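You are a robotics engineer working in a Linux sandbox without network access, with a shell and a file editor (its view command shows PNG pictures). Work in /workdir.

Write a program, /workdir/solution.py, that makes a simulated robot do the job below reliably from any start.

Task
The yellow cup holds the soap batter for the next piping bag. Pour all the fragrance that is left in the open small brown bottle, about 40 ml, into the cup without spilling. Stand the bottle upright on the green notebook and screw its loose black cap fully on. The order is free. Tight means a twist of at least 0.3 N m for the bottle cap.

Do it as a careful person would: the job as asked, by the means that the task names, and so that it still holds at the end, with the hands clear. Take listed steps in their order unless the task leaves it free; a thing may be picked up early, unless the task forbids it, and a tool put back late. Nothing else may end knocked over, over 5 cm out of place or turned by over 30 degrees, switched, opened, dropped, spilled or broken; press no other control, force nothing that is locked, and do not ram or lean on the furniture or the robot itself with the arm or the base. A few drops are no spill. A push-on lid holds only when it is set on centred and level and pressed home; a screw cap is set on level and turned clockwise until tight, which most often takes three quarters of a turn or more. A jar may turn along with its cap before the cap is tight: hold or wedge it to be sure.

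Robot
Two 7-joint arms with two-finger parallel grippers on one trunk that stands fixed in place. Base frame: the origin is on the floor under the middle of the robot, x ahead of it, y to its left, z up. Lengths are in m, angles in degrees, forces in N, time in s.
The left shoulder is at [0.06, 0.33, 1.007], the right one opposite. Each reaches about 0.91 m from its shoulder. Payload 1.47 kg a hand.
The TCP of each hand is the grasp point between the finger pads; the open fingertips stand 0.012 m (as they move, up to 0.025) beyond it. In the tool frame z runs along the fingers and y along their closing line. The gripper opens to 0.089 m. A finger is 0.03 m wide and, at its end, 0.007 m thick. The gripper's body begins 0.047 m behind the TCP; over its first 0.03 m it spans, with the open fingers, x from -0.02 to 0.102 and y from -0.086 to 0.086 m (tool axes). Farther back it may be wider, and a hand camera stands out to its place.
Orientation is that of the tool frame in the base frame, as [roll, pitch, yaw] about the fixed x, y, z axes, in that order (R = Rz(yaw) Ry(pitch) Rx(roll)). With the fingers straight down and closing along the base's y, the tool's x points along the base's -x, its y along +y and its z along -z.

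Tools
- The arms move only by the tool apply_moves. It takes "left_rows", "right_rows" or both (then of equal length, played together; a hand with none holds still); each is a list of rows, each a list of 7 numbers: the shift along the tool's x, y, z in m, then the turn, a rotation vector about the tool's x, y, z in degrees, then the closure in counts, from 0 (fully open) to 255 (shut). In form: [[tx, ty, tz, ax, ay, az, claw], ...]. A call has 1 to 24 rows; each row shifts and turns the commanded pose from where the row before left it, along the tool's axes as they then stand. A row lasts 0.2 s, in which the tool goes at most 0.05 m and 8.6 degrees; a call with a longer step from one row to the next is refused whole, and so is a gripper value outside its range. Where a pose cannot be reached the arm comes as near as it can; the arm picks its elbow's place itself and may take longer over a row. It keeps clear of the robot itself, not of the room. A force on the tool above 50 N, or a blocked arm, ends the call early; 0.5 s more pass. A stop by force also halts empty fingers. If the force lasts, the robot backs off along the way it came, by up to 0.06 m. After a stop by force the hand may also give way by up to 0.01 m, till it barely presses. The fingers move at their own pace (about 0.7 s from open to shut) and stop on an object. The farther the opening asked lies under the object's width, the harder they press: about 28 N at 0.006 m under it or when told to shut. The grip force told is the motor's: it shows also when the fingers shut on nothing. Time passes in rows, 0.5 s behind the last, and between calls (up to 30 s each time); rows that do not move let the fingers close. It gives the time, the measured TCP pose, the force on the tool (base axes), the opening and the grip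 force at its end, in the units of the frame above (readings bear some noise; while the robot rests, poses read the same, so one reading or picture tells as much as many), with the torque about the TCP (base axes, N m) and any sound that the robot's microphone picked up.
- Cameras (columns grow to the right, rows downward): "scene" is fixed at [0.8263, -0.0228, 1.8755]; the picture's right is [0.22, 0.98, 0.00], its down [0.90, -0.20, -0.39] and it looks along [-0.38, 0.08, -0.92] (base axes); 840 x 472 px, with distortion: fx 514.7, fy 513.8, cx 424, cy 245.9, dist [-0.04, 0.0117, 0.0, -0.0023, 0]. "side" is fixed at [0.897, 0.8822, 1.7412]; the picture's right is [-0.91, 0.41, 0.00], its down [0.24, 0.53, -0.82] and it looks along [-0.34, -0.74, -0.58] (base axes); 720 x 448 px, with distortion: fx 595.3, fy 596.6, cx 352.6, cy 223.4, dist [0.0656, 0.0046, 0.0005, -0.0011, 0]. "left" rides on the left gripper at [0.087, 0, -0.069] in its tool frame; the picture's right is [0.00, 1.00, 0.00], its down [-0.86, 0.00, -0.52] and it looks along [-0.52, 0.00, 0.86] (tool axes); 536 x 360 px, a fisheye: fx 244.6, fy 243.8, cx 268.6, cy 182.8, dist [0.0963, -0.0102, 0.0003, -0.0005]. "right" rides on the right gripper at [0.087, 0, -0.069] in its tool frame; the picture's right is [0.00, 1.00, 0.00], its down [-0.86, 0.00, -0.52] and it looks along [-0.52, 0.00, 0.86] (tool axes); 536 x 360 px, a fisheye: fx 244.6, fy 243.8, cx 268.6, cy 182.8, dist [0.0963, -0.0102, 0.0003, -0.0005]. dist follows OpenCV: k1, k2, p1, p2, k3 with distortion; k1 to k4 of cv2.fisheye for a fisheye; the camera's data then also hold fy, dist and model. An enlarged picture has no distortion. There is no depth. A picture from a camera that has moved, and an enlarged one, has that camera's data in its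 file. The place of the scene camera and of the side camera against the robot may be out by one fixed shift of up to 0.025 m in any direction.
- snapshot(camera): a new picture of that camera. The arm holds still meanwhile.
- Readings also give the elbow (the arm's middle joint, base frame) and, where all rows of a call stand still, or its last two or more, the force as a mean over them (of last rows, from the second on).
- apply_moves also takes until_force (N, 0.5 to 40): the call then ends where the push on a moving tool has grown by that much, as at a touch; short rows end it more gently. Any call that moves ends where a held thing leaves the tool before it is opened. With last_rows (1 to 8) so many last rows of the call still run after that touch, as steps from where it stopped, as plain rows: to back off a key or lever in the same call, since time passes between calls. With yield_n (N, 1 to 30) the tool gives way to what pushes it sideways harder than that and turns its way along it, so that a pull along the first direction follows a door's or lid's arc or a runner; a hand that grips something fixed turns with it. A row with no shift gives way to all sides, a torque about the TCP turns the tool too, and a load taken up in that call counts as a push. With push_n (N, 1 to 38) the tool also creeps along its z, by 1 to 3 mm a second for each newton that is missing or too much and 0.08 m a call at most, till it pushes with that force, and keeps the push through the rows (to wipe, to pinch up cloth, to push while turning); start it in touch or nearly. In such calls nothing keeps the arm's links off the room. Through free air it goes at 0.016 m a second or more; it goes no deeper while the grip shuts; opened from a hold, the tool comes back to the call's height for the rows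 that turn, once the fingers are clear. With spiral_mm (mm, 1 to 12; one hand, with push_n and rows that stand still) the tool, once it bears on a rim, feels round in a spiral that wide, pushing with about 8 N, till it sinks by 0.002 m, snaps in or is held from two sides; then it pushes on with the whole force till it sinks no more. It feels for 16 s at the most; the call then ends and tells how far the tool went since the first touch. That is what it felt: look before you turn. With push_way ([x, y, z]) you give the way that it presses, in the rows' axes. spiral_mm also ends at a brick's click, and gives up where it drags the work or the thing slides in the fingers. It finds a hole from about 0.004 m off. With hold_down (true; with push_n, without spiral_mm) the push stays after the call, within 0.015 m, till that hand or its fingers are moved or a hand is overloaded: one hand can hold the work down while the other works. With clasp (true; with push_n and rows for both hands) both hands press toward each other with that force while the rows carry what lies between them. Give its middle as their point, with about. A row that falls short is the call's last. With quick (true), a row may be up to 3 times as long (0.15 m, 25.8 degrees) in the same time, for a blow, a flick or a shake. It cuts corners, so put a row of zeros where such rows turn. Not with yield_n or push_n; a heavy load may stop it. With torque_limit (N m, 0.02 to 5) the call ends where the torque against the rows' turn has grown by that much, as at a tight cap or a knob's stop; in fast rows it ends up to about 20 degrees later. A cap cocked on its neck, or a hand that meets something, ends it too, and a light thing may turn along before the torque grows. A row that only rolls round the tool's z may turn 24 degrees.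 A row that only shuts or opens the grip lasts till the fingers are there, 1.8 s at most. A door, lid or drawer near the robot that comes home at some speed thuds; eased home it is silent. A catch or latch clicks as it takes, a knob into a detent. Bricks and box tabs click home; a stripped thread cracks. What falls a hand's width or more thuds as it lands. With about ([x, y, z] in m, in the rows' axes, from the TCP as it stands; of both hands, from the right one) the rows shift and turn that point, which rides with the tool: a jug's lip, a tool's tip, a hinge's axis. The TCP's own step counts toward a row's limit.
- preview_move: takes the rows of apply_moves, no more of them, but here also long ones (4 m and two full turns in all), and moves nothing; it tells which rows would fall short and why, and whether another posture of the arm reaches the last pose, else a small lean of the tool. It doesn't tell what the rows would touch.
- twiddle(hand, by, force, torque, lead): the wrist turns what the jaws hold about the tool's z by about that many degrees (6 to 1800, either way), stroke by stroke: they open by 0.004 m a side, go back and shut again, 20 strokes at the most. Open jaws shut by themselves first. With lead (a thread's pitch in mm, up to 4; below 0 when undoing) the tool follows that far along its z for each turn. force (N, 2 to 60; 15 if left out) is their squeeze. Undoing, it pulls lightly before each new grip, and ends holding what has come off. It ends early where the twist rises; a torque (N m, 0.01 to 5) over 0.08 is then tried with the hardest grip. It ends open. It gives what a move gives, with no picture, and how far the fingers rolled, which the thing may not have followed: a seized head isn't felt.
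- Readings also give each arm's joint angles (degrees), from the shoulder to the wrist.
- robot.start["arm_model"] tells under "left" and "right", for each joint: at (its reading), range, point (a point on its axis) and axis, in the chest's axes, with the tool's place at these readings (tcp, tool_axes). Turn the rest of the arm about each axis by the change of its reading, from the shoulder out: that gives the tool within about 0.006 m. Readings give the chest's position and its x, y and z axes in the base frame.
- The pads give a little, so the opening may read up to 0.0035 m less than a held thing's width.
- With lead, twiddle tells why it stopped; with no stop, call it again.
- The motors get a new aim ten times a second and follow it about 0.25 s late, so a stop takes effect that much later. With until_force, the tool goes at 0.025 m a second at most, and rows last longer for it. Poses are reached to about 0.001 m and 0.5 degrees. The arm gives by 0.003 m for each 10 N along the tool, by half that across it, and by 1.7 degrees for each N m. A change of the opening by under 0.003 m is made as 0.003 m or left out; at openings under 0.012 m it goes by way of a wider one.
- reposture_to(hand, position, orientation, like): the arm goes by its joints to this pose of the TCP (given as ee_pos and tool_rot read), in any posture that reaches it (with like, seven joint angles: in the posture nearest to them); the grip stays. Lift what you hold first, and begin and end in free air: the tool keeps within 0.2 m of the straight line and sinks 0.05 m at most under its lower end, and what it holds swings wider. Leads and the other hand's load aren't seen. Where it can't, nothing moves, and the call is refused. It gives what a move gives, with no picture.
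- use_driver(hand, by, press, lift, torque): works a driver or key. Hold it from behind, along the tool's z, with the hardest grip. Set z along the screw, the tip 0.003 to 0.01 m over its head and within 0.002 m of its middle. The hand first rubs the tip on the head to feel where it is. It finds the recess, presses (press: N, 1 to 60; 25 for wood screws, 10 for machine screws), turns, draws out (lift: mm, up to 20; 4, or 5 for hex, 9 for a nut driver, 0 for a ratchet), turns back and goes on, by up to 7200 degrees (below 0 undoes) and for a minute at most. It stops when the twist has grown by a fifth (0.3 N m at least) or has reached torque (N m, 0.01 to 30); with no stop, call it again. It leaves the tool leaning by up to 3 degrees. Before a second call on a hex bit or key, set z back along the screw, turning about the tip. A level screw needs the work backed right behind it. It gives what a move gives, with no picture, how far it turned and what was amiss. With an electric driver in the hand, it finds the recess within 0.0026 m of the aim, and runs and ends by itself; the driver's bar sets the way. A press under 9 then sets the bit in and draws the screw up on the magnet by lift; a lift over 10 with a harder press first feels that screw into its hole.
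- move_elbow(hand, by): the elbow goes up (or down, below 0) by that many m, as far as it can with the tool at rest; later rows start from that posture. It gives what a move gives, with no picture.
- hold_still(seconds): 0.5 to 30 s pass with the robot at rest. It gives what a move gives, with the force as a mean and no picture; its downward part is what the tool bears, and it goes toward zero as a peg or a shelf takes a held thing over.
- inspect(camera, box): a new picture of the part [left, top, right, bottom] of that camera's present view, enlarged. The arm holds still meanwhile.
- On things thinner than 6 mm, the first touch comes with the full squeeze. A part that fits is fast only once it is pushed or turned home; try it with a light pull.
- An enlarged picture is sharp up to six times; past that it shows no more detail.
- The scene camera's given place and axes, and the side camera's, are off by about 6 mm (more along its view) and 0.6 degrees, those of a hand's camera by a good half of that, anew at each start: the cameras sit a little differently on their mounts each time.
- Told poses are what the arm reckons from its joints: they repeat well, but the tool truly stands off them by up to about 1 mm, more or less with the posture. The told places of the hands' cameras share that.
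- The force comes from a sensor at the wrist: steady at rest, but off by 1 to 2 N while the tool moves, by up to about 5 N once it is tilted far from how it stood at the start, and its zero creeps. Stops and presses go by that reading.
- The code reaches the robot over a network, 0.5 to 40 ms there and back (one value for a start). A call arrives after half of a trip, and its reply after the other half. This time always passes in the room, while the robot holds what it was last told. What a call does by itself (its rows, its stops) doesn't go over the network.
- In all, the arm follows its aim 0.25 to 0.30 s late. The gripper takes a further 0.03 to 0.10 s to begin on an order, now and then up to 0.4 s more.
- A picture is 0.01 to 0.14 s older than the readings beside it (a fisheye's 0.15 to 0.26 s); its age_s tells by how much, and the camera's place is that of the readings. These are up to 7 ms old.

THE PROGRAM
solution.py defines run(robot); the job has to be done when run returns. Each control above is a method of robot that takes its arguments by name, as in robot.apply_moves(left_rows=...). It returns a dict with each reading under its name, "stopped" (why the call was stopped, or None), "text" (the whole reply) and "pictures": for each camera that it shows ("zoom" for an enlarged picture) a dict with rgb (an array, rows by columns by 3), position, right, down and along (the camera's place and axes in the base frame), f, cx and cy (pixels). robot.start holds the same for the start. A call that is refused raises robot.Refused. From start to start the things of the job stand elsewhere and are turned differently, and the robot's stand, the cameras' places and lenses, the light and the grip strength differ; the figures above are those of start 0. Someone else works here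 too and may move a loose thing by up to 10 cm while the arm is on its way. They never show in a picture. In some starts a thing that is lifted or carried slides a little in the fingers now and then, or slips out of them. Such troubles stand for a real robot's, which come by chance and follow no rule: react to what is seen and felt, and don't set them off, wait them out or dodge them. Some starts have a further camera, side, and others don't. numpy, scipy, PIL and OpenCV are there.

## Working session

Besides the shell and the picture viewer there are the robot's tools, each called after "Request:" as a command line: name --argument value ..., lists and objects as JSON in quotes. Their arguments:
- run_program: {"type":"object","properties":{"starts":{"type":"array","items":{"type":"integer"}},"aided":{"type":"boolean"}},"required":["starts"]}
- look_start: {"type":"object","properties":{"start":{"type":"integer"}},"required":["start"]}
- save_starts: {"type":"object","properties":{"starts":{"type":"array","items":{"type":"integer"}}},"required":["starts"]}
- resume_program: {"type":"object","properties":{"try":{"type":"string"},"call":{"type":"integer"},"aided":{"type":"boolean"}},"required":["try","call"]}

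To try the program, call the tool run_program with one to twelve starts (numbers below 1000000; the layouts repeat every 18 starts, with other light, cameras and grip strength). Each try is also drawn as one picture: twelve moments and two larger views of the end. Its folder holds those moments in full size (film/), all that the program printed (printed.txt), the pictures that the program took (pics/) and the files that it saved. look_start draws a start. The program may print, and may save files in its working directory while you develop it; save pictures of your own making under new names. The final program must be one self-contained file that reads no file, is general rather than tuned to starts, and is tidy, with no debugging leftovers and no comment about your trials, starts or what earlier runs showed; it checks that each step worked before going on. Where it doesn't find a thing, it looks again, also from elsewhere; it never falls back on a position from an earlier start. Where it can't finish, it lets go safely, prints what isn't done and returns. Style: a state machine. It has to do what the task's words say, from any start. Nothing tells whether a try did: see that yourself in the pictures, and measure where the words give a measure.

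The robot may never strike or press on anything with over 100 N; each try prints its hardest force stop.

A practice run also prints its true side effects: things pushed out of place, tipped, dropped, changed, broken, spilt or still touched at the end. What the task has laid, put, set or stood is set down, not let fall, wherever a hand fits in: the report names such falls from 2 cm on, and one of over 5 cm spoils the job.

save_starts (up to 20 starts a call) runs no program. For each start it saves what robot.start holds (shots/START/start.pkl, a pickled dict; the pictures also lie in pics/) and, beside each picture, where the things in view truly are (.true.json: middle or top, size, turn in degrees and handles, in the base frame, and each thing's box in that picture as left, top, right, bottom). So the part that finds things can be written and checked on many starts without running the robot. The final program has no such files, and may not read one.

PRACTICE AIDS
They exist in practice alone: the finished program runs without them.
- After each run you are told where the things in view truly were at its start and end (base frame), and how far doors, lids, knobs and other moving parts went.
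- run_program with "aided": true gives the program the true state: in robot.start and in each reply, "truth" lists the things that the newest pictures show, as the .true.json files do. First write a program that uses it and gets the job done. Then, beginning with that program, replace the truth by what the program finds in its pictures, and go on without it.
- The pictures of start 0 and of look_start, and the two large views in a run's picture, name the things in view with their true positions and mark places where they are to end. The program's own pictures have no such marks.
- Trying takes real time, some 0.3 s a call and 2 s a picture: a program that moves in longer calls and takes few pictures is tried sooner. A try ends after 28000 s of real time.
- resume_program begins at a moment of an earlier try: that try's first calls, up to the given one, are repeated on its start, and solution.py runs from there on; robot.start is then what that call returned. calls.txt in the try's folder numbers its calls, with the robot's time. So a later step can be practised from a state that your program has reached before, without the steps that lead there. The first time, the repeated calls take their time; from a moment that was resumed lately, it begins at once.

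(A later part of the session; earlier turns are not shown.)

View /workdir/m0.png

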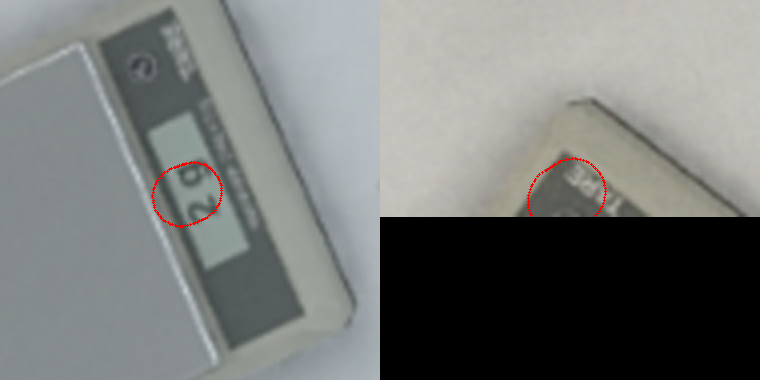

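```bash
cd /workdir; cat dev/build.sh; wc -l src/*; cat src/a_geometry.py src/b_vision.py
```

```text
#!/bin/bash
cd /workdir/src; cat a_geometry.py b_vision.py c_arm.py d_bench.py e_job.py > ../dev/main.py
if [ "$1" = clean ]; then cp ../dev/main.py ../solution.py; else cat ../dev/main.py ../dev/tail.py > ../solution.py; fi
python -c "import ast;ast.parse(open('/workdir/solution.py').read())"; wc -l ../dev/main.py
   85 src/a_geometry.py
  361 src/b_vision.py
  251 src/c_arm.py
  122 src/d_bench.py
  630 src/e_job.py
 1449 total
"""Pour the fragrance into the yellow cup, screw the bottle's cap on and stand the bottle on the notebook.

The left hand takes the bottle from the side, pours, stands it on the notebook and holds it there while
the right hand screws the cap on from above. The job is a state machine (class Job); after a step that
finds it has not worked, the hands let go, the arms are parked and the things are looked for anew.
Lengths are in m, angles in degrees, and places in the base frame unless a name says "tool".
"""
from collections import namedtuple

import cv2
import numpy as np
from scipy import ndimage
from scipy.sparse import coo_matrix
from scipy.sparse.csgraph import dijkstra
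from scipy.spatial.transform import Rotation

# ---------------------------------------------------------------------------------------------- geometry

UP = np.array([0.0, 0.0, 1.0])
Pose = namedtuple("Pose", "place axes")


class Setback(Exception):
    """A step did not work out; the text says what was seen or felt."""


def unit(vectors):
    return vectors / np.maximum(np.linalg.norm(vectors, axis=-1, keepdims=True), 1e-12)


def turn(vector):
    """Rotation matrix of a rotation vector."""
    return Rotation.from_rotvec(np.asarray(vector, float), degrees=True).as_matrix()


def turn_between(first, second):
    """Rotation vector, in the axes of first, that takes first to second."""
    return Rotation.from_matrix(first.T @ second).as_rotvec(degrees=True)


def heading(yaw):
    return np.array([np.cos(np.radians(yaw)), np.sin(np.radians(yaw)), 0.0])


def bearing(vector):
    return float(np.degrees(np.arctan2(vector[1], vector[0])))


def apart(first, second):
    """Distance seen from above."""
    return float(np.hypot(first[0] - second[0], first[1] - second[1]))


def from_segment(points, start, end):
    """Distance of the points from a segment, seen from above."""
    points, way = points[..., :2] - start[:2], (end - start)[:2]
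    share = np.clip(points @ way / max(way @ way, 1e-9), 0, 1)
    return np.linalg.norm(points - share[..., None] * way, axis=-1)


def lean(axis):
    """Angle of a unit vector from the vertical."""
    return float(np.degrees(np.arccos(np.clip(axis[2], -1, 1))))


def tool_axes(yaw, pitch):
    """Fingers pointing along yaw and down by pitch, camera on top (at pitch 90: on the side of yaw)."""
    return turn(yaw * UP) @ turn([0, pitch, 0]) @ np.array([[0.0, 0, 1], [0, -1, 0], [1, 0, 0]])


def shifted(pose, shift):
    return Pose(pose.place + shift, pose.axes)


def steps_along(poses, step, step_turn):
    """The poses after the first, with more put in so that no step is longer than given."""
    way = []
    for start, end in zip(poses, poses[1:]):
        shift, twist = end.place - start.place, turn_between(start.axes, end.axes)
        count = int(np.ceil(max(np.linalg.norm(shift) / step, np.linalg.norm(twist) / step_turn, 1e-6)))
        way += [Pose(start.place + shift * i / count, start.axes @ turn(twist * i / count))
                for i in range(1, count + 1)]
    return way


# ------------------------------------------------------------------------------------------------ vision

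def fingertip(width):
    """How far the fingertips stand beyond the TCP at this opening."""
    return np.sqrt(0.055 ** 2 - (width / 2 - 0.009) ** 2) - 0.030


class View:
    """A picture with its camera; shift is the known error of the camera's told place."""

    def __init__(self, picture, shift):
        self.rgb = np.asarray(picture["rgb"], np.float32)
        self.eye = np.asarray(picture["position"], float) + shift
        self.axes = unit(np.array([picture["right"], picture["down"], picture["along"]], float))
        self.focal = np.array([picture["f"], picture.get("fy", picture["f"])])
        self.middle = np.array([picture["cx"], picture["cy"]])
        self.fisheye = picture.get("model") == "fisheye"
        self.dist = np.zeros(5) if picture.get("dist") is None else np.asarray(picture["dist"], float)
        self.hidden = np.zeros(self.rgb.shape[:2], np.uint8)
        if self.fisheye:
            rows, columns = np.indices(self.hidden.shape)
            self.hidden[np.hypot(columns - self.middle[0], rows - self.middle[1]) > 1.18 * self.focal[0]] = 1
        # Colours as shares of the counter's white, which takes out brightness and colour cast.
        some = self.rgb[::4, ::4].reshape(-1, 3)
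        grey = some.mean(axis=1)
        low, high = np.percentile(grey, [72, 92])
        white = np.median(some[(grey >= low) & (grey <= high)], axis=0)
        self.colour = cv2.GaussianBlur(self.rgb, (0, 0), 0.8) / np.maximum(white, 1)
        # Dark things show against what is bright, and also against what is green or blue.
        coolness = np.maximum(self.colour[..., 1:].max(axis=2) - self.colour[..., 0] - 0.02, 0)
        self.brightness = self.colour.max(axis=2) + np.minimum(2.5 * coolness, 0.4)
        self.unyellow = 0.7 + self.colour @ np.float32([-0.5, -0.5, 1])

    def project(self, points):
        local = (points - self.eye) @ self.axes.T
        if self.fisheye:
            angle = np.arctan2(np.linalg.norm(local[..., :2], axis=-1, keepdims=True), local[..., 2:])
            flat = unit(local[..., :2]) * angle * np.polyval([*self.dist[3::-1], 1], angle ** 2)
        else:
            k1, k2, p1, p2, k3 = self.dist
            flat = np.clip(local[..., :2] / np.maximum(local[..., 2:], 1e-6), -1.5, 1.5)
            square = (flat ** 2).sum(axis=-1, keepdims=True)
            flat = (flat * np.polyval([k3, k2, k1, 1], square) + square * [p2, p1]
                    + 2 * flat * (flat @ [p2, p1])[..., None])
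        return self.middle + self.focal * flat

    def onto_level(self, pixels, height):
        """Where the rays through these pixels meet a level plane."""
        undistort = cv2.fisheye.undistortPoints if self.fisheye else cv2.undistortPoints
        flat = undistort(((pixels - self.middle) / self.focal).reshape(-1, 1, 2), np.eye(3), self.dist)
        rays = np.c_[flat.reshape(-1, 2), np.ones(len(flat))] @ self.axes
        return self.eye + rays * (height - self.eye[2]) / np.minimum(rays[:, 2:], -1e-3)

    def sample(self, image, pixels, outside=0.0):
        grid = pixels.astype(np.float32)
        return cv2.remap(image, grid[..., 0], grid[..., 1], cv2.INTER_LINEAR, borderValue=(outside,) * 4)

    def shows(self, points):
        if len(points) == 0:
            return np.zeros(0, bool)
        return self.sample(self.hidden, self.project(points)[None], outside=1)[0] == 0

    def hide_gripper(self, pose, width):
        """Mark what a gripper's fingers and palm cover in this picture."""
        tip, inner = fingertip(width), width / 2 - 0.0012
        boxes = [((-0.0175, 0.0175), (inner, inner + 0.014), (tip - 0.045, tip + 0.002)),
                 ((-0.021, 0.021), (inner + 0.004, inner + 0.036), (-0.06, tip - 0.038)),
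                 ((-0.021, 0.021), (0.03, inner + 0.05), (-0.08, tip - 0.055)),
                 ((-0.03, 0.026), (0.0, 0.056), (-0.075, -0.045))]
        for box in boxes:
            corners = np.array(np.meshgrid(*[np.linspace(*span, 4) for span in box])).reshape(3, -1).T
            for side in (1, -1):
                pixels = self.project(pose.place + corners * [1, side, 1] @ pose.axes.T)
                cv2.fillConvexPoly(self.hidden, cv2.convexHull(np.round(pixels).astype(np.int32)), 1)

    def hide_balls(self, balls):
        """Mark what these balls (rows of middle and radius) cover in this picture."""
        for ball, pixel in zip(balls, self.project(balls[:, :3])):
            depth = (ball[:3] - self.eye) @ self.axes[2]
            if depth > ball[3]:
                cv2.circle(self.hidden, np.round(pixel).astype(int).tolist(), int(ball[3] * self.focal[0] / depth), 1, -1)

    def edges(self, image, points, normals, reach):
        """Search along the normals of an outline for steps from low (inside) to high.

        Returns the steps' offsets in pixels, their weights (0 where there is none) and pixels per m.
        """
        pixels = self.project(points)
        way = (self.project(points + 1e-4 * normals) - pixels) / 1e-4
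        offsets = np.arange(-np.ceil(reach) - 1.5, np.ceil(reach) + 2, 0.5)
        line = pixels[:, None] + unit(way)[:, None] * offsets[:, None]
        values = self.sample(image, line)
        rise = (values[:, 4:] - values[:, :-4]) / (np.abs(values[:, :-4]) + 0.25)
        rise[self.sample(self.hidden, line[:, 2:-2], outside=1) > 0] = 0
        offsets, rows = offsets[2:-2], np.arange(len(points))
        near = np.argmax(rise[:, 1:-1] * np.exp(-0.3 * (offsets[1:-1] / reach) ** 2), axis=1) + 1
        slope = values[:, 4:] - values[:, :-4]
        for _ in range(2):
            near = np.clip(near + (slope[rows, near + 1] > slope[rows, near]), 1, len(offsets) - 2)
        before, peak, after = (slope[rows, near + i] for i in (-1, 0, 1))
        found = offsets[near] + 0.25 * (after - before) / np.maximum(2 * peak - before - after, 1e-6)
        weights = np.clip((rise[rows, near] - 0.06) / 0.12, 0, 1) * (peak >= np.maximum(before, after))
        return np.where(weights > 0, found, 0), weights, np.linalg.norm(way, axis=1)


def settle(equations, offsets, weights, prior, tolerance):
    """Robust least squares: the change that explains the offsets (pixels), each row of prior a (row, aim)."""
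    change, trust = np.zeros(equations.shape[1]), weights
    for _ in range(4):
        rows = np.vstack([equations * trust[:, None], prior[0]])
        change = np.linalg.lstsq(rows, np.r_[offsets * trust, prior[1]], rcond=None)[0]
        trust = weights / (1 + ((offsets - equations @ change) / tolerance) ** 2)
    return change


# Silhouette edges of one finger: start, end and outward side, in tool axes from the pad's tip.
FINGER_EDGES = np.array([[[0.012, 0, -0.0012], [-0.012, 0, -0.0012], [0, -1, 1]],
                         [[-0.0155, 0, -0.004], [-0.0155, 0, -0.034], [-1, -1, 0]],
                         [[0.015, 0.002, -0.0023], [0.015, 0.006, -0.0023], [1, 0, 1]],
                         [[0.015, 0.0067, -0.002], [0.015, 0.0067, -0.012], [1, 1, 0]],
                         [[0.015, 0.0076, -0.018], [0.015, 0.0076, -0.033], [1, 1, 0]]])


def mount_error(picture, pose, width):
    """Shift of a hand camera (tool axes) that puts the open fingers where it shows them, and the match."""
    edges = np.vstack([(FINGER_EDGES + np.outer([1, 1, 0], [0, width / 2, fingertip(width)])) * [1, side, 1]
                       for side in (1, -1)]) @ pose.axes.T
    start, end, outward = np.repeat(edges, 10, axis=0).transpose(1, 0, 2)
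    points = pose.place + start + (end - start) * np.tile(np.linspace(0, 1, 10), len(edges))[:, None]
    view, results = View(picture, 0.0), []
    told = view.eye
    for shift in np.vstack([np.zeros(3), 0.005 * np.eye(3), -0.005 * np.eye(3)]):
        for reach in (12, 8, 5, 3, 2):
            view.eye = told + pose.axes @ shift
            normals = unit(np.cross(end - start, points - view.eye))
            normals *= np.sign((normals * outward).sum(axis=1, keepdims=True))
            offsets, weights, scale = view.edges(view.brightness, points, normals, reach)
            shift = shift + settle(-normals @ pose.axes * scale[:, None], offsets, weights,
                                   (100 * np.eye(3), -100 * shift), reach / 3)
        results.append((shift, np.mean(weights / (1 + offsets ** 2))))
    return max(results, key=lambda result: result[1])


Find = namedtuple("Find", "foot axis match seen")


class Round:
    """A round thing, given by its profile: (radius, height) from the foot's rim to the top's.

    Below the height clear_from it mirrors the counter, so its outline counts only above that.
    """

    def __init__(self, name, tint, profile, clear_from):
        self.name, self.tint, self.clear_from = name, tint, clear_from
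        self.profile = np.array(profile, float)
        self.radius, self.height = self.profile.max(axis=0)
        along = unit(np.diff(np.vstack([[0, 0], self.profile, [0, self.height]]), axis=0))
        self.faces = np.c_[along[:, 1], -along[:, 0]]

    def outline(self, foot, axis, eye):
        """Points of the silhouette seen from eye, their outward normals and the length each stands for."""
        level = (eye - foot) @ axis
        toward = eye - foot - level * axis
        distance = max(np.linalg.norm(toward), 1e-6)
        angles, ones = np.radians(np.arange(2.5, 360, 5)), np.ones(72)
        found = []    # rows of: angle, radius, height, normal (out, up), extent (round, out, up)
        for (radius, height), below, above in zip(self.profile, self.faces, self.faces[1:]):
            if above[1] > below[1]:
                ray = np.c_[radius - distance * np.cos(angles), ones * (height - level)]
                first, second = ray @ below, ray @ above
                normal = unit(np.outer(np.abs(second), below) + np.outer(np.abs(first), above))
                rows = np.c_[angles, np.outer(ones, [radius, height]), normal, np.outer(ones, [radius / 11.5, 0, 0])]
                found.append(rows[first * second < 0])
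        for start, end, face in zip(self.profile, self.profile[1:], self.faces[1:]):
            count = int(np.ceil(np.linalg.norm(end - start) / 0.002))
            spots = start + np.outer((np.arange(count) + 0.5) / count, end - start)
            cosine = (spots[:, 0] + face[1] / face[0] * (spots[:, 1] - level)) / distance
            for side in (1, -1):
                rows = np.c_[side * np.arccos(np.clip(cosine, -1, 1)), spots,
                             np.tile([*face, 0, *(end - start) / count], (count, 1))]
                found.append(rows[np.abs(cosine) < 1])
        table = np.vstack(found)
        out = np.c_[np.cos(table[:, 0]), np.sin(table[:, 0]), np.zeros(len(table))]
        points, normals, extents = (out * table[:, [i]] + UP * table[:, [i + 1]] for i in (1, 3, 6))
        rays = unit(points - [distance, 0, level])
        lengths = np.linalg.norm(np.cross(extents + np.cross(UP, out) * table[:, [5]], rays), axis=1)
        probes = (points + 0.0006 * normals)[:, None] + rays[:, None] * np.linspace(-0.12, 0.12, 49)[:, None]
        bound = np.interp(probes[..., 2], self.profile[:, 1], self.profile[:, 0], left=-1, right=-1)
        keep = (np.hypot(probes[..., 0], probes[..., 1]) > bound).all(axis=1) & (points[:, 2] >= self.clear_from)
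        frame = np.array([unit(toward), np.cross(axis, unit(toward)), axis])
        return foot + points[keep] @ frame, normals[keep] @ frame, lengths[keep]

    def fit(self, views, foot, axis, freedom, slack):
        """Move the outline onto the edges in the views, from a place that is right to within slack.

        Each row of freedom is a shift and a turn that the thing may have made, by its likely size.
        """
        total = np.zeros(len(freedom))
        for share in (1, 0.7, 0.4, 0.2, 0, 0):
            pivot, parts, whole = foot + axis * self.height / 2, [], 0.0
            for view in views:
                points, normals, lengths = self.outline(foot, axis, view.eye)
                shown, whole = view.shows(points), whole + lengths.sum()
                if shown.any():
                    points, normals, lengths = points[shown], normals[shown], lengths[shown]
                    reach = np.clip(share * slack * view.focal[0] / np.linalg.norm(pivot - view.eye), 2, 25)
                    image = view.unyellow if self.tint == "yellow" else view.brightness
                    offsets, weights, scale = view.edges(image, points, normals, reach)
                    motion = np.c_[normals, np.cross(points - pivot, normals)] @ freedom.T
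                    parts.append(np.c_[offsets, weights, lengths, scale, motion * scale[:, None]])
            if not parts:
                return Find(foot, axis, 0.0, 0.0)
            table = np.vstack(parts)
            offsets, weights, lengths, scale = table[:, :4].T
            change = settle(table[:, 4:], offsets, weights * np.sqrt(lengths / 0.002),
                            (np.eye(len(total)), -total), max(0.8, reach / 3))
            total, motion = total + change, change @ freedom
            axis = turn(np.degrees(motion[3:])) @ axis
            foot = pivot + motion[:3] - axis * self.height / 2
        match = np.average(weights * (np.abs(offsets) < np.maximum(1.3, 0.0008 * scale)), weights=lengths)
        return Find(foot, axis, float(match), float(lengths.sum() / whole))

    def covers(self, view, foot, places, floor, margin):
        """Which of the places at the height floor this thing, standing at foot, covers in the view."""
        ends = view.onto_level(view.project(np.array([foot, foot + self.height * UP])), floor)
        return from_segment(places, *ends) < self.radius + margin

    def in_sight(self, view, foot):
        return view.shows(self.outline(foot, UP, view.eye)[0]).all()

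    def has_tint(self, view, find):
        """Whether the picture has this thing's colour just inside the outline of a find."""
        points, normals, lengths = self.outline(find.foot, find.axis, view.eye)
        shown = view.shows(points) & view.shows(points - 0.005 * normals)
        if self is CAPPED:
            shown &= (points - find.foot) @ find.axis < BODY[-1][1]
        if not shown.any():
            return False
        colours = view.sample(view.colour, view.project(points - 0.005 * normals)[None, shown])[0]
        if self.tint == "yellow":
            return np.average(is_yellow(colours), weights=lengths[shown]) > 0.35
        colour = np.median(colours, axis=0)
        return is_dark(colour) and (self.tint == "brown") == (colour[0] > 1.1 * colour[1:].mean())

    def near(self, view, foot, slack=0.012):
        """The thing standing within slack of foot, or None."""
        freedom = np.eye(3, 6) * [[0.03], [0.03], [0.01 * self.height]]
        find = self.fit([view], foot, UP, freedom, slack)
        for angle in range(0, 360, 60):
            if 0.15 < find.match < 0.8:
                other = self.fit([view], foot + 0.8 * slack * heading(angle), UP, freedom, slack / 2)
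                find = max(find, other, key=lambda find: find.match * np.sqrt(find.seen))
        enough = 0.3 if self.tint == "yellow" else 0.45    # little else is yellow, but much is dark
        good = find.match > 0.55 and find.seen > enough and apart(find.foot, foot) < 3 * slack
        return find._replace(foot=np.r_[find.foot[:2], foot[2]]) if good and self.has_tint(view, find) else None

    def in_grip(self, view, pose, foot, axis):
        """The thing between the pads of the tool at pose, at foot or slid a little from there; or None."""
        across, closing, along = pose.axes.T
        freedom = np.array([[*0.012 * across, 0, 0, 0], [*0.012 * along, 0, 0, 0], [*0.001 * closing, 0, 0, 0],
                            [0, 0, 0, *0.03 * closing]])
        farthest = 0.012 + self.height / 4
        slides = [axis * up + np.cross(closing, axis) * side
                  for up in (0, -0.008, 0.008, -0.016, -0.024) for side in (0, 0.007, -0.007) if -up < farthest - 0.006]
        finds = []
        for slide in slides:
            find = self.fit([view], foot + slide, axis, freedom, 0.005)
            if find.match > 0.6 and find.seen > 0.2 and np.linalg.norm(find.foot - foot) < farthest:
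                if find.match > 0.85 and not slide.any():
                    return find
                finds.append(find)
        return max(finds, key=lambda find: find.match * np.sqrt(find.seen), default=None)

    def search(self, view, floor, possible):
        """The best find of the thing standing at the height floor, at a possible place, or None."""
        mask = (view.unyellow < 0.57 if self.tint == "yellow" else is_dark(view.colour)) & (view.hidden == 0)
        mask = cv2.morphologyEx(mask.astype(np.uint8), cv2.MORPH_CLOSE, np.ones((3, 3), np.uint8))
        finds = []
        for contour in cv2.findContours(mask, cv2.RETR_EXTERNAL, cv2.CHAIN_APPROX_NONE)[0]:
            moments = cv2.moments(contour)
            if moments["m00"] < 20:
                continue
            blob = cv2.drawContours(np.zeros_like(mask), [contour], 0, 1, cv2.FILLED)
            depth = cv2.distanceTransform(blob, cv2.DIST_L2, 5)
            pixels = np.array([[moments["m10"] / moments["m00"], moments["m01"] / moments["m00"]],
                               cv2.minMaxLoc(depth)[3]])
            for middle in view.onto_level(pixels, floor + self.height / 2):
                size = depth.max() * np.linalg.norm(middle - view.eye) / view.focal[0]
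                if possible(middle) and 0.45 < size / self.radius < 1.8:
                    finds.append(self.near(view, np.r_[middle[:2], floor], 0.015))
        finds = [find for find in finds if find and possible(find.foot)]
        return max(finds, key=lambda find: find.match * find.seen, default=None)


class HeldCap(Round):
    """The cap seen from nearly level: its top then shines, so the near rim of the top is an edge as well."""

    def outline(self, foot, axis, eye):
        side = unit(np.cross(axis, eye - foot))
        angles = np.radians(np.arange(-60, 61, 5))[:, None]
        out = np.cross(side, axis) * np.cos(angles) + side * np.sin(angles)
        points = foot + self.height * axis + self.profile[-1, 0] * out
        rim = points, unit(np.cross(np.cross(axis, out), points - eye)), np.full(len(points), self.radius / 11.5)
        return tuple(map(np.concatenate, zip(super().outline(foot, axis, eye), rim)))


def is_dark(colour):
    red, green, blue = np.moveaxis(colour, -1, 0)
    return (colour.max(axis=-1) < 0.55) & (blue - red < 0.08) & (green - red < 0.05) & (green - blue < 0.1)


def is_yellow(colour):
    red, green, blue = np.moveaxis(colour, -1, 0)
    return (blue < 0.55 * green) & (green > 0.2) & (green > 0.68 * red) & (green < 1.05 * red)


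def is_green(colour):
    red, green, blue = np.moveaxis(colour, -1, 0)
    return (green > 1.2 * red + 0.02) & (green > 1.15 * blue + 0.02)


BODY = [(0.0238, 0), (0.0238, 0.074), (0.0199, 0.083), (0.0107, 0.0948)]
BOTTLE = Round("bottle", "brown", BODY + [(0.0107, 0.111)], 0.05)
CAPPED = Round("bottle", "brown", BODY + [(0.0107, 0.0988), (0.0144, 0.099), (0.0144, 0.114)], 0.05)
CAP = Round("cap", "black", [(0.0144, 0), (0.0144, 0.015)], -0.001)
HELD_CAP = HeldCap("cap", "black", [(0.0143, 0), (0.0143, 0.0146), (0.0134, 0.0156)], -0.001)
CUP = Round("cup", "yellow", [(0.033, 0), (0.0388, 0.118)], 0.03)
NOTEBOOK_SIZE, NOTEBOOK_HEIGHT = (0.155, 0.21), 0.013
Notebook = namedtuple("Notebook", "middle corners")


def shows_cup(view, foot):
    """Whether the view has the cup's wall or its batter, not the counter, all over where its opening should be."""
    ring = np.array([foot + CUP.height * UP + 0.8 * CUP.radius * heading(angle) for angle in range(0, 360, 10)])
    shown = view.shows(ring)
    red, _, blue = view.sample(view.colour, view.project(ring)[None])[0, shown].T
    return shown.sum() > 8 and np.mean(blue < 0.8 * red) > 0.85


def shows_drips(first, second, mouth):
    """Whether two views from one place differ, by more than their grain, in the air under the mouth."""
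    change = np.abs(second.colour - first.colour).mean(axis=2)
    across = unit(np.cross(mouth - second.eye, UP))
    aside, down = np.mgrid[-0.014:0.014:40j, 0:0.06:120j][..., None]
    change = second.sample(cv2.GaussianBlur(change, (0, 0), 1), second.project(mouth + aside * across - down * UP))
    return change.max() > 0.05 + 4 * np.median(change)


def find_notebook(view, floor):
    """The green rectangle of the notebook's size, or None."""
    mask = (is_green(view.colour) & (view.hidden == 0)).astype(np.uint8)
    mask = cv2.morphologyEx(mask, cv2.MORPH_OPEN, np.ones((3, 3), np.uint8))
    for contour in cv2.findContours(mask, cv2.RETR_EXTERNAL, cv2.CHAIN_APPROX_NONE)[0]:
        if len(contour) > 40:
            rim = view.onto_level(contour[:, 0].astype(float), floor + NOTEBOOK_HEIGHT)[:, :2].astype(np.float32)
            box = cv2.minAreaRect(rim)
            if np.allclose(sorted(box[1]), NOTEBOOK_SIZE, rtol=0.15):
                return Notebook(np.array([*box[0], floor + NOTEBOOK_HEIGHT]), cv2.boxPoints(box))
    return None
```

```bash
cd /workdir; cat src/c_arm.py src/d_bench.py
```

```text
# -------------------------------------------------------------------------------------------------- arms

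SIDE_POSTURE = [25, 10, 12, 115, -88, 55, 115]     # fingers near level, wrist high above the hand
DOWN_POSTURE = [38, 20, -8, 80, 3, 80, 25]         # fingers down, camera away from the robot
HAND_BALLS = np.array([[0, 0, -0.247, 0.04], [0, 0, -0.19, 0.04], [0, 0, -0.14, 0.04],
                       [0, 0.025, -0.10, 0.032], [0, -0.025, -0.10, 0.032],
                       [0, 0.03, -0.068, 0.024], [0, -0.03, -0.068, 0.024],
                       [0.093, 0, -0.08, 0.022], [0.06, 0, -0.10, 0.015],
                       [-0.046, 0, -0.095, 0.019], [-0.046, 0, -0.115, 0.019]])
FINGER_BALLS = np.array([[0, 0.028, -0.08, 0.017], [0, 0.016, -0.052, 0.018], [0.007, 0.004, -0.03, 0.011],
                         [-0.007, 0.004, -0.03, 0.011], [0.007, 0.003, -0.01, 0.01], [-0.007, 0.003, -0.01, 0.01]])
OPEN = 0.089
Load = namedtuple("Load", "thing foot axis")    # what a hand holds, in its tool frame


def hand_balls(pose, width):
    """Balls (rows of middle and radius) that together enclose a hand."""
    finger = FINGER_BALLS + [0, width / 2, fingertip(width), 0]
    balls = np.vstack([HAND_BALLS, finger, finger * [1, -1, 1, 1]])
    return np.c_[pose.place + balls[:, :3] @ pose.axes.T, balls[:, 3]]


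def gap_between(balls, others):
    distances = np.linalg.norm(balls[:, None, :3] - others[:, :3], axis=2)
    return np.min(distances - balls[:, 3:] - others[:, 3])


class Link:
    """The robot, with its latest readings."""

    def __init__(self, robot):
        self.robot, self.readings = robot, robot.start

    def call(self, name, **arguments):
        try:
            reply = getattr(self.robot, name)(**arguments)
        except self.robot.Refused as refusal:
            raise Setback(f"{name} was refused: {refusal}") from refusal
        if "left_ee_pos" in reply:
            self.readings = reply
        return reply

    def picture(self, camera):
        return self.call("snapshot", camera=camera)["pictures"][camera]


class Chain:
    """An arm's joints, to foresee which postures a way leads through."""

    def __init__(self, start, hand):
        model = start["arm_model"][hand]
        chest, chest_axes = np.array(start["chest position"]), np.array(start["chest axes"]).T
        self.rest = np.array(model["at"], float)
        self.limits = np.array(model["range"], float) + [14, -14]
        self.points = np.array(model["point"]) @ chest_axes.T + chest
        self.axes = unit(np.array(model["axis"]) @ chest_axes.T)
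        self.tool = Pose(chest_axes @ model["tcp"] + chest, chest_axes @ np.array(model["tool_axes"]).T)
        self.cross = np.array([np.cross(np.eye(3), axis) for axis in self.axes])

    def forward(self, joints):
        """The tool's pose, and a point on each joint's axis with that axis."""
        angles = np.radians(joints - self.rest)[:, None, None]
        turns = np.eye(3) + np.sin(angles) * self.cross + (1 - np.cos(angles)) * (self.cross @ self.cross)
        rotation, shift, points, axes = np.eye(3), np.zeros(3), np.empty((7, 3)), np.empty((7, 3))
        for i in range(7):
            points[i], axes[i] = rotation @ self.points[i] + shift, rotation @ self.axes[i]
            rotation = rotation @ turns[i]
            shift = points[i] - rotation @ self.points[i]
        return Pose(rotation @ self.tool.place + shift, rotation @ self.tool.axes), points, axes

    def solve(self, pose, joints, rounds=40):
        """The posture near joints that reaches pose well within the joints' ranges, or None."""
        joints = np.array(joints, float)
        for _ in range(rounds):
            now, points, axes = self.forward(joints)
            miss = np.r_[pose.place - now.place, 0.3 * now.axes @ np.radians(turn_between(now.axes, pose.axes))]
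            if np.linalg.norm(miss) < 1e-3:
                return joints if np.all((joints > self.limits[:, 0]) & (joints < self.limits[:, 1])) else None
            jacobian = np.vstack([np.cross(axes, now.place - points).T, 0.3 * axes.T])
            change = np.degrees(jacobian.T @ np.linalg.solve(jacobian @ jacobian.T + 1e-4 * np.eye(6), miss))
            joints = joints + change * min(1, 20 / np.abs(change).max())
        return None

    def balls(self, joints, width):
        """Balls that together enclose arm and hand."""
        pose, points, axes = self.forward(joints)
        shoulder, elbow, wrist = points[[0, 3, 4]]
        links = [[*start + (end - start) * share, 0.06]
                 for start, end in ((shoulder, elbow), (elbow, wrist)) for share in (0, 0.25, 0.5, 0.75)]
        links += [[*wrist + axes[5] * reach, 0.05] for reach in (-0.05, 0, 0.05)]
        return np.vstack([links, hand_balls(pose, width)])


class Arm:
    """One arm with its gripper and its camera."""

    def __init__(self, link, hand):
        self.link, self.hand, self.side = link, hand, 1 if hand == "left" else -1
        self.chain = Chain(link.readings, hand)
        self.aim, self.claw, self.load = self.pose, 0, None
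        self.mount, self.mount_match = np.zeros(3), 0.0

    def reading(self, name):
        return np.array(self.link.readings[f"{self.hand}_{name}"], float)

    @property
    def pose(self):
        return Pose(self.reading("ee_pos"), Rotation.from_euler("xyz", self.reading("tool_rot"), degrees=True).as_matrix())

    @property
    def joints(self):
        return self.reading("joint angles")

    @property
    def width(self):
        return float(self.reading("gripper_width"))

    @property
    def yaw(self):
        return bearing(np.cross(UP, self.aim.axes[:, 1]))

    def reach(self, places):
        """Distance of the places from the shoulder, seen from above."""
        return np.linalg.norm(places[..., :2] - self.chain.points[0, :2], axis=-1)

    def outward(self, place):
        """Bearing of the place from the shoulder."""
        return bearing(place - self.chain.points[0])

    def swung(self, pose, angle):
        """The pose turned about the vertical through the shoulder."""
        shoulder, rotation = self.chain.points[0], turn(angle * UP)
        return Pose(shoulder + rotation @ (pose.place - shoulder), rotation @ pose.axes)

    def play(self, poses, step, step_turn, **options):
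        """Lead the tool through the poses; returns why it was stopped, or None."""
        way = steps_along([self.aim, *poses], step, step_turn)
        for first in range(0, len(way), 24):
            rows, aim = [], self.aim
            for pose in way[first:first + 24]:
                shift, twist = aim.axes.T @ (pose.place - aim.place), turn_between(aim.axes, pose.axes)
                rows.append([*shift.tolist(), *twist.tolist(), self.claw])
                aim = pose
            stopped = self.link.call("apply_moves", **{self.hand + "_rows": rows}, **options)["stopped"]
            self.aim = self.pose if stopped else aim
            if stopped:
                return stopped
        return None

    def move(self, *poses, step=0.03, step_turn=7):
        """Go through the poses and make sure of the arrival."""
        stopped = self.play(poses, step, step_turn)
        if stopped:
            raise Setback(stopped)
        self.check_arrival(poses[-1])

    def check_arrival(self, goal):
        pose = self.pose
        if np.linalg.norm(pose.place - goal.place) > 0.008 or np.linalg.norm(turn_between(pose.axes, goal.axes)) > 4:
            self.aim = pose
            raise Setback(f"the {self.hand} hand fell short of its pose")

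    def move_exactly(self, goal, step=0.01):
        """Go to the pose, then take out what the readings show to be left over."""
        self.move(goal, step=step)
        self.rest()
        pose = self.pose
        if np.linalg.norm(pose.place - goal.place) > 0.0007 or np.linalg.norm(turn_between(pose.axes, goal.axes)) > 0.5:
            self.aim = pose
            self.move(goal)

    def swing(self, goal, joints):
        """Go by the joints, through free air, to the pose in that posture."""
        angles = Rotation.from_matrix(goal.axes).as_euler("xyz", degrees=True)
        stopped = self.link.call("reposture_to", hand=self.hand, position=goal.place.tolist(),
                                 orientation=angles.tolist(), like=joints.tolist())["stopped"]
        self.aim = self.pose if stopped else goal
        if stopped:
            raise Setback(stopped)
        self.check_arrival(goal)

    def feel_down(self, depth):
        """Go down until something is touched, by depth at most; tells whether it was."""
        stopped = self.play([shifted(self.aim, -depth * UP)], 0.002, 7, until_force=3)
        if stopped and "left the tool" in stopped:
            raise Setback(stopped)
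        return bool(stopped)

    def open(self, width):
        self.load = None
        self.set_claw(max(0, round((OPEN - width) / OPEN * 255)))

    def set_claw(self, claw):
        self.claw = claw
        if self.link.call("apply_moves", **{self.hand + "_rows": [[0, 0, 0, 0, 0, 0, claw]]})["stopped"]:
            self.aim = self.pose

    def pinch(self, thing):
        """Shut the fingers, and make sure that they have met the thing."""
        self.set_claw(255)
        if not self.spans(thing):
            raise Setback(f"the {self.hand} fingers shut to {self.width:.3f} m, not on the {thing.name}")

    def grasp(self, thing, foot):
        """Take the thing that stands at foot between the fingers as the load."""
        self.pinch(thing)
        pose = self.pose
        self.load = Load(thing, pose.axes.T @ (foot - pose.place) * [1, 0, 1], pose.axes.T @ UP)

    def spans(self, thing):
        return -0.005 < self.width - 2 * thing.radius < 0.003

    def has_hold(self):
        return self.load is not None and self.spans(self.load.thing)

    def held(self):
        """Foot and axis of the load in the base frame."""
        pose = self.pose
        return pose.place + pose.axes @ self.load.foot, pose.axes @ self.load.axis

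    def carrying(self, foot, yaw):
        """The pose in which the load stands upright at foot."""
        axes = tool_axes(yaw, np.degrees(np.arctan2(-self.load.axis[2], self.load.axis[0])))
        return Pose(foot - axes @ self.load.foot, axes)

    def rest(self, seconds=0.5):
        self.link.call("hold_still", seconds=seconds)

    def mean(self, name, count):
        """Mean of a reading over so many short rests."""
        values = []
        for _ in range(count):
            self.rest()
            values.append(self.reading(name))
        return np.mean(values, axis=0)

    def look(self, picture=None):
        """The hand camera's view; its mount is checked against the fingers while they are open."""
        if picture is None:
            self.rest()
            picture = self.link.picture(self.hand)
        pose = self.pose
        if self.width > 0.07 and self.mount_match < 0.9:
            mount, match = mount_error(picture, pose, self.width)
            if match > max(self.mount_match, 0.5):
                self.mount, self.mount_match = mount, match
        view = View(picture, pose.axes @ self.mount)
        view.hide_gripper(pose, self.width)
        return view


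# ------------------------------------------------------------------------------------------- the counter

USUAL_COUNTER = 0.9    # height from which the counter's own is measured
CELL = 0.01
CELLS = np.stack(np.meshgrid(np.arange(0.25, 0.95, CELL), np.arange(-0.6, 0.65, CELL), indexing="ij"), axis=-1)
BESIDE_CUP = 0.105     # distance at which the bottle passes the cup


def within_work(place):
    return bool(np.all((place[:2] > CELLS[0, 0]) & (place[:2] < CELLS[-1, -1])))


def cell_of(place):
    index = np.round((np.asarray(place)[..., :2] - CELLS[0, 0]) / CELL).astype(int)
    return tuple(np.moveaxis(np.clip(index, 0, np.array(CELLS.shape[:2]) - 1), -1, 0))


class Bench:
    """What is known of the counter and of the things on it."""

    def __init__(self):
        self.height = USUAL_COUNTER
        self.feet = {}    # by name, of the round things that stand on the counter
        self.notebook = self.edge = None
        self.charted = self.bare = np.zeros(CELLS.shape[:2], bool)

    def on_notebook(self, points, margin=0.0):
        """Which points lie over the notebook, grown by margin."""
        corners = self.notebook.corners
        sides = np.array([corners[1] - corners[0], corners[2] - corners[1]])
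        along = np.abs((points[..., :2] - self.notebook.middle[:2]) @ unit(sides).T)
        return np.all(along < np.linalg.norm(sides, axis=1) / 2 + margin, axis=-1)

    def ground(self, points, margin=0.0):
        """Height of the counter, or of the notebook, under the points."""
        if self.notebook is None:
            return self.height
        return self.height + NOTEBOOK_HEIGHT * self.on_notebook(points, margin)

    def level(self, points):
        """At which points a thing would stand wholly on the notebook or wholly beside it."""
        return self.on_notebook(points, -0.03) | ~self.on_notebook(points, 0.035)

    def standing(self, place):
        return np.array([place[0], place[1], self.ground(place)])

    def chart(self, views):
        """Note where the counter is bare, each place by the first view that shows it."""
        self.charted, bare = np.zeros((2, *CELLS.shape[:2]), bool)
        points = np.dstack([CELLS, np.full(bare.shape, self.height)])
        for view in views:
            pixels = view.project(points)
            colour = view.sample(view.colour, pixels)
            white = (colour.min(axis=2) > 0.62) & (np.ptp(colour, axis=2) < 0.12)
            for thing in (BOTTLE, CUP, CAP):
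                if thing.name in self.feet:
                    white |= thing.covers(view, self.feet[thing.name], CELLS, self.height, 0.02)
            fresh = (view.sample(view.hidden, pixels, outside=1) == 0) & ~self.charted
            bare[fresh], self.charted[fresh] = white[fresh], True
        patches, _ = ndimage.label(~bare)
        specks = np.bincount(patches.ravel())[patches] < 10
        self.bare = ndimage.binary_opening(bare | specks, np.ones((3, 3)))
        # The front edge is where the bare places begin; what is white before it is the floor or the robot.
        self.edge = CELLS[np.argmax(self.bare.sum(axis=1) > 0.55 * self.charted.sum(axis=1) + 10), 0, 0]
        self.bare[CELLS[..., 0] < self.edge] = False

    def charted_round(self, foot):
        return self.charted[np.linalg.norm(CELLS - foot[:2], axis=2) < BESIDE_CUP + 0.04].mean() > 0.97

    def room(self):
        """For each cell, its distance from the counter's edge and from whatever is in a low bottle's way."""
        free = self.bare | self.on_notebook(CELLS, 0.02)
        room = CELL * (cv2.distanceTransform(free.astype(np.uint8), cv2.DIST_L2, 5) - 0.5)
        room = np.minimum(room, CELLS[..., 0] - self.edge - 0.025)
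        for name, radius in (("cap", 0.02), ("bottle", 0.07), ("cup", BESIDE_CUP - 0.04)):
            if name in self.feet:
                room = np.minimum(room, np.linalg.norm(CELLS - self.feet[name][:2], axis=2) - radius)
        return room

    def clearance(self, balls, feet):
        """Least distance of the balls from the standing things at feet, and from what lies flat."""
        middles, radii = balls[:, :3], balls[:, 3]
        tall, flat = 1.0, np.min(middles[:, 2] - radii - self.ground(middles, 0.02))
        for thing in (CAPPED, CUP, CAP):
            if thing.name in feet:
                offset = middles - feet[thing.name]
                outside = np.maximum([np.hypot(*offset[:, :2].T) - thing.radius, offset[:, 2] - thing.height], 0)
                gap = np.min(np.hypot(*outside) - radii)
                tall, flat = (tall, min(flat, gap)) if thing is CAP else (min(tall, gap), flat)
        return tall, flat


class Routes:
    """The shortest ways for a bottle carried low from one place, clear of things and of the edge."""

    def __init__(self, bench, start):
        self.start, self.room = start[:2], bench.room()
        cup = bench.feet["cup"]
        # The hand follows behind the bottle, so the bottle cannot pass on the far side of the cup.
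        shade = from_segment(CELLS, cup, cup + 0.4 * heading(35)) < 0.04
        self.cost = 1 + 1500 * np.maximum(0.04 - self.room, 0) + 50 * shade + 3 * ~bench.level(CELLS)
        index = np.arange(self.cost.size).reshape(self.cost.shape)
        pairs = [(index[1:], index[:-1], 1), (index[:, 1:], index[:, :-1], 1),
                 (index[1:, 1:], index[:-1, :-1], 2 ** 0.5), (index[1:, :-1], index[:-1, 1:], 2 ** 0.5)]
        first, second = (np.concatenate([pair[i].ravel() for pair in pairs]) for i in (0, 1))
        lengths = np.concatenate([np.full(pair[0].size, pair[2] * CELL) for pair in pairs])
        graph = coo_matrix((lengths * (self.cost.flat[first] + self.cost.flat[second]) / 2, (first, second)),
                           shape=(index.size, index.size))
        total, self.before = dijkstra(graph, False, index[cell_of(start)], return_predecessors=True)
        self.total = total.reshape(index.shape)

    def to(self, goal):
        """Points of the way to goal, about one cell apart."""
        trail = [np.ravel_multi_index(cell_of(goal), self.total.shape)]
        while self.before[trail[-1]] >= 0:
            trail.append(self.before[trail[-1]])
        points = np.vstack([self.start, CELLS.reshape(-1, 2)[trail[-2:0:-1]], goal[:2]])
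        for _ in range(4):
            points[1:-1] = (points[:-2] + 2 * points[1:-1] + points[2:]) / 4
        return points
```

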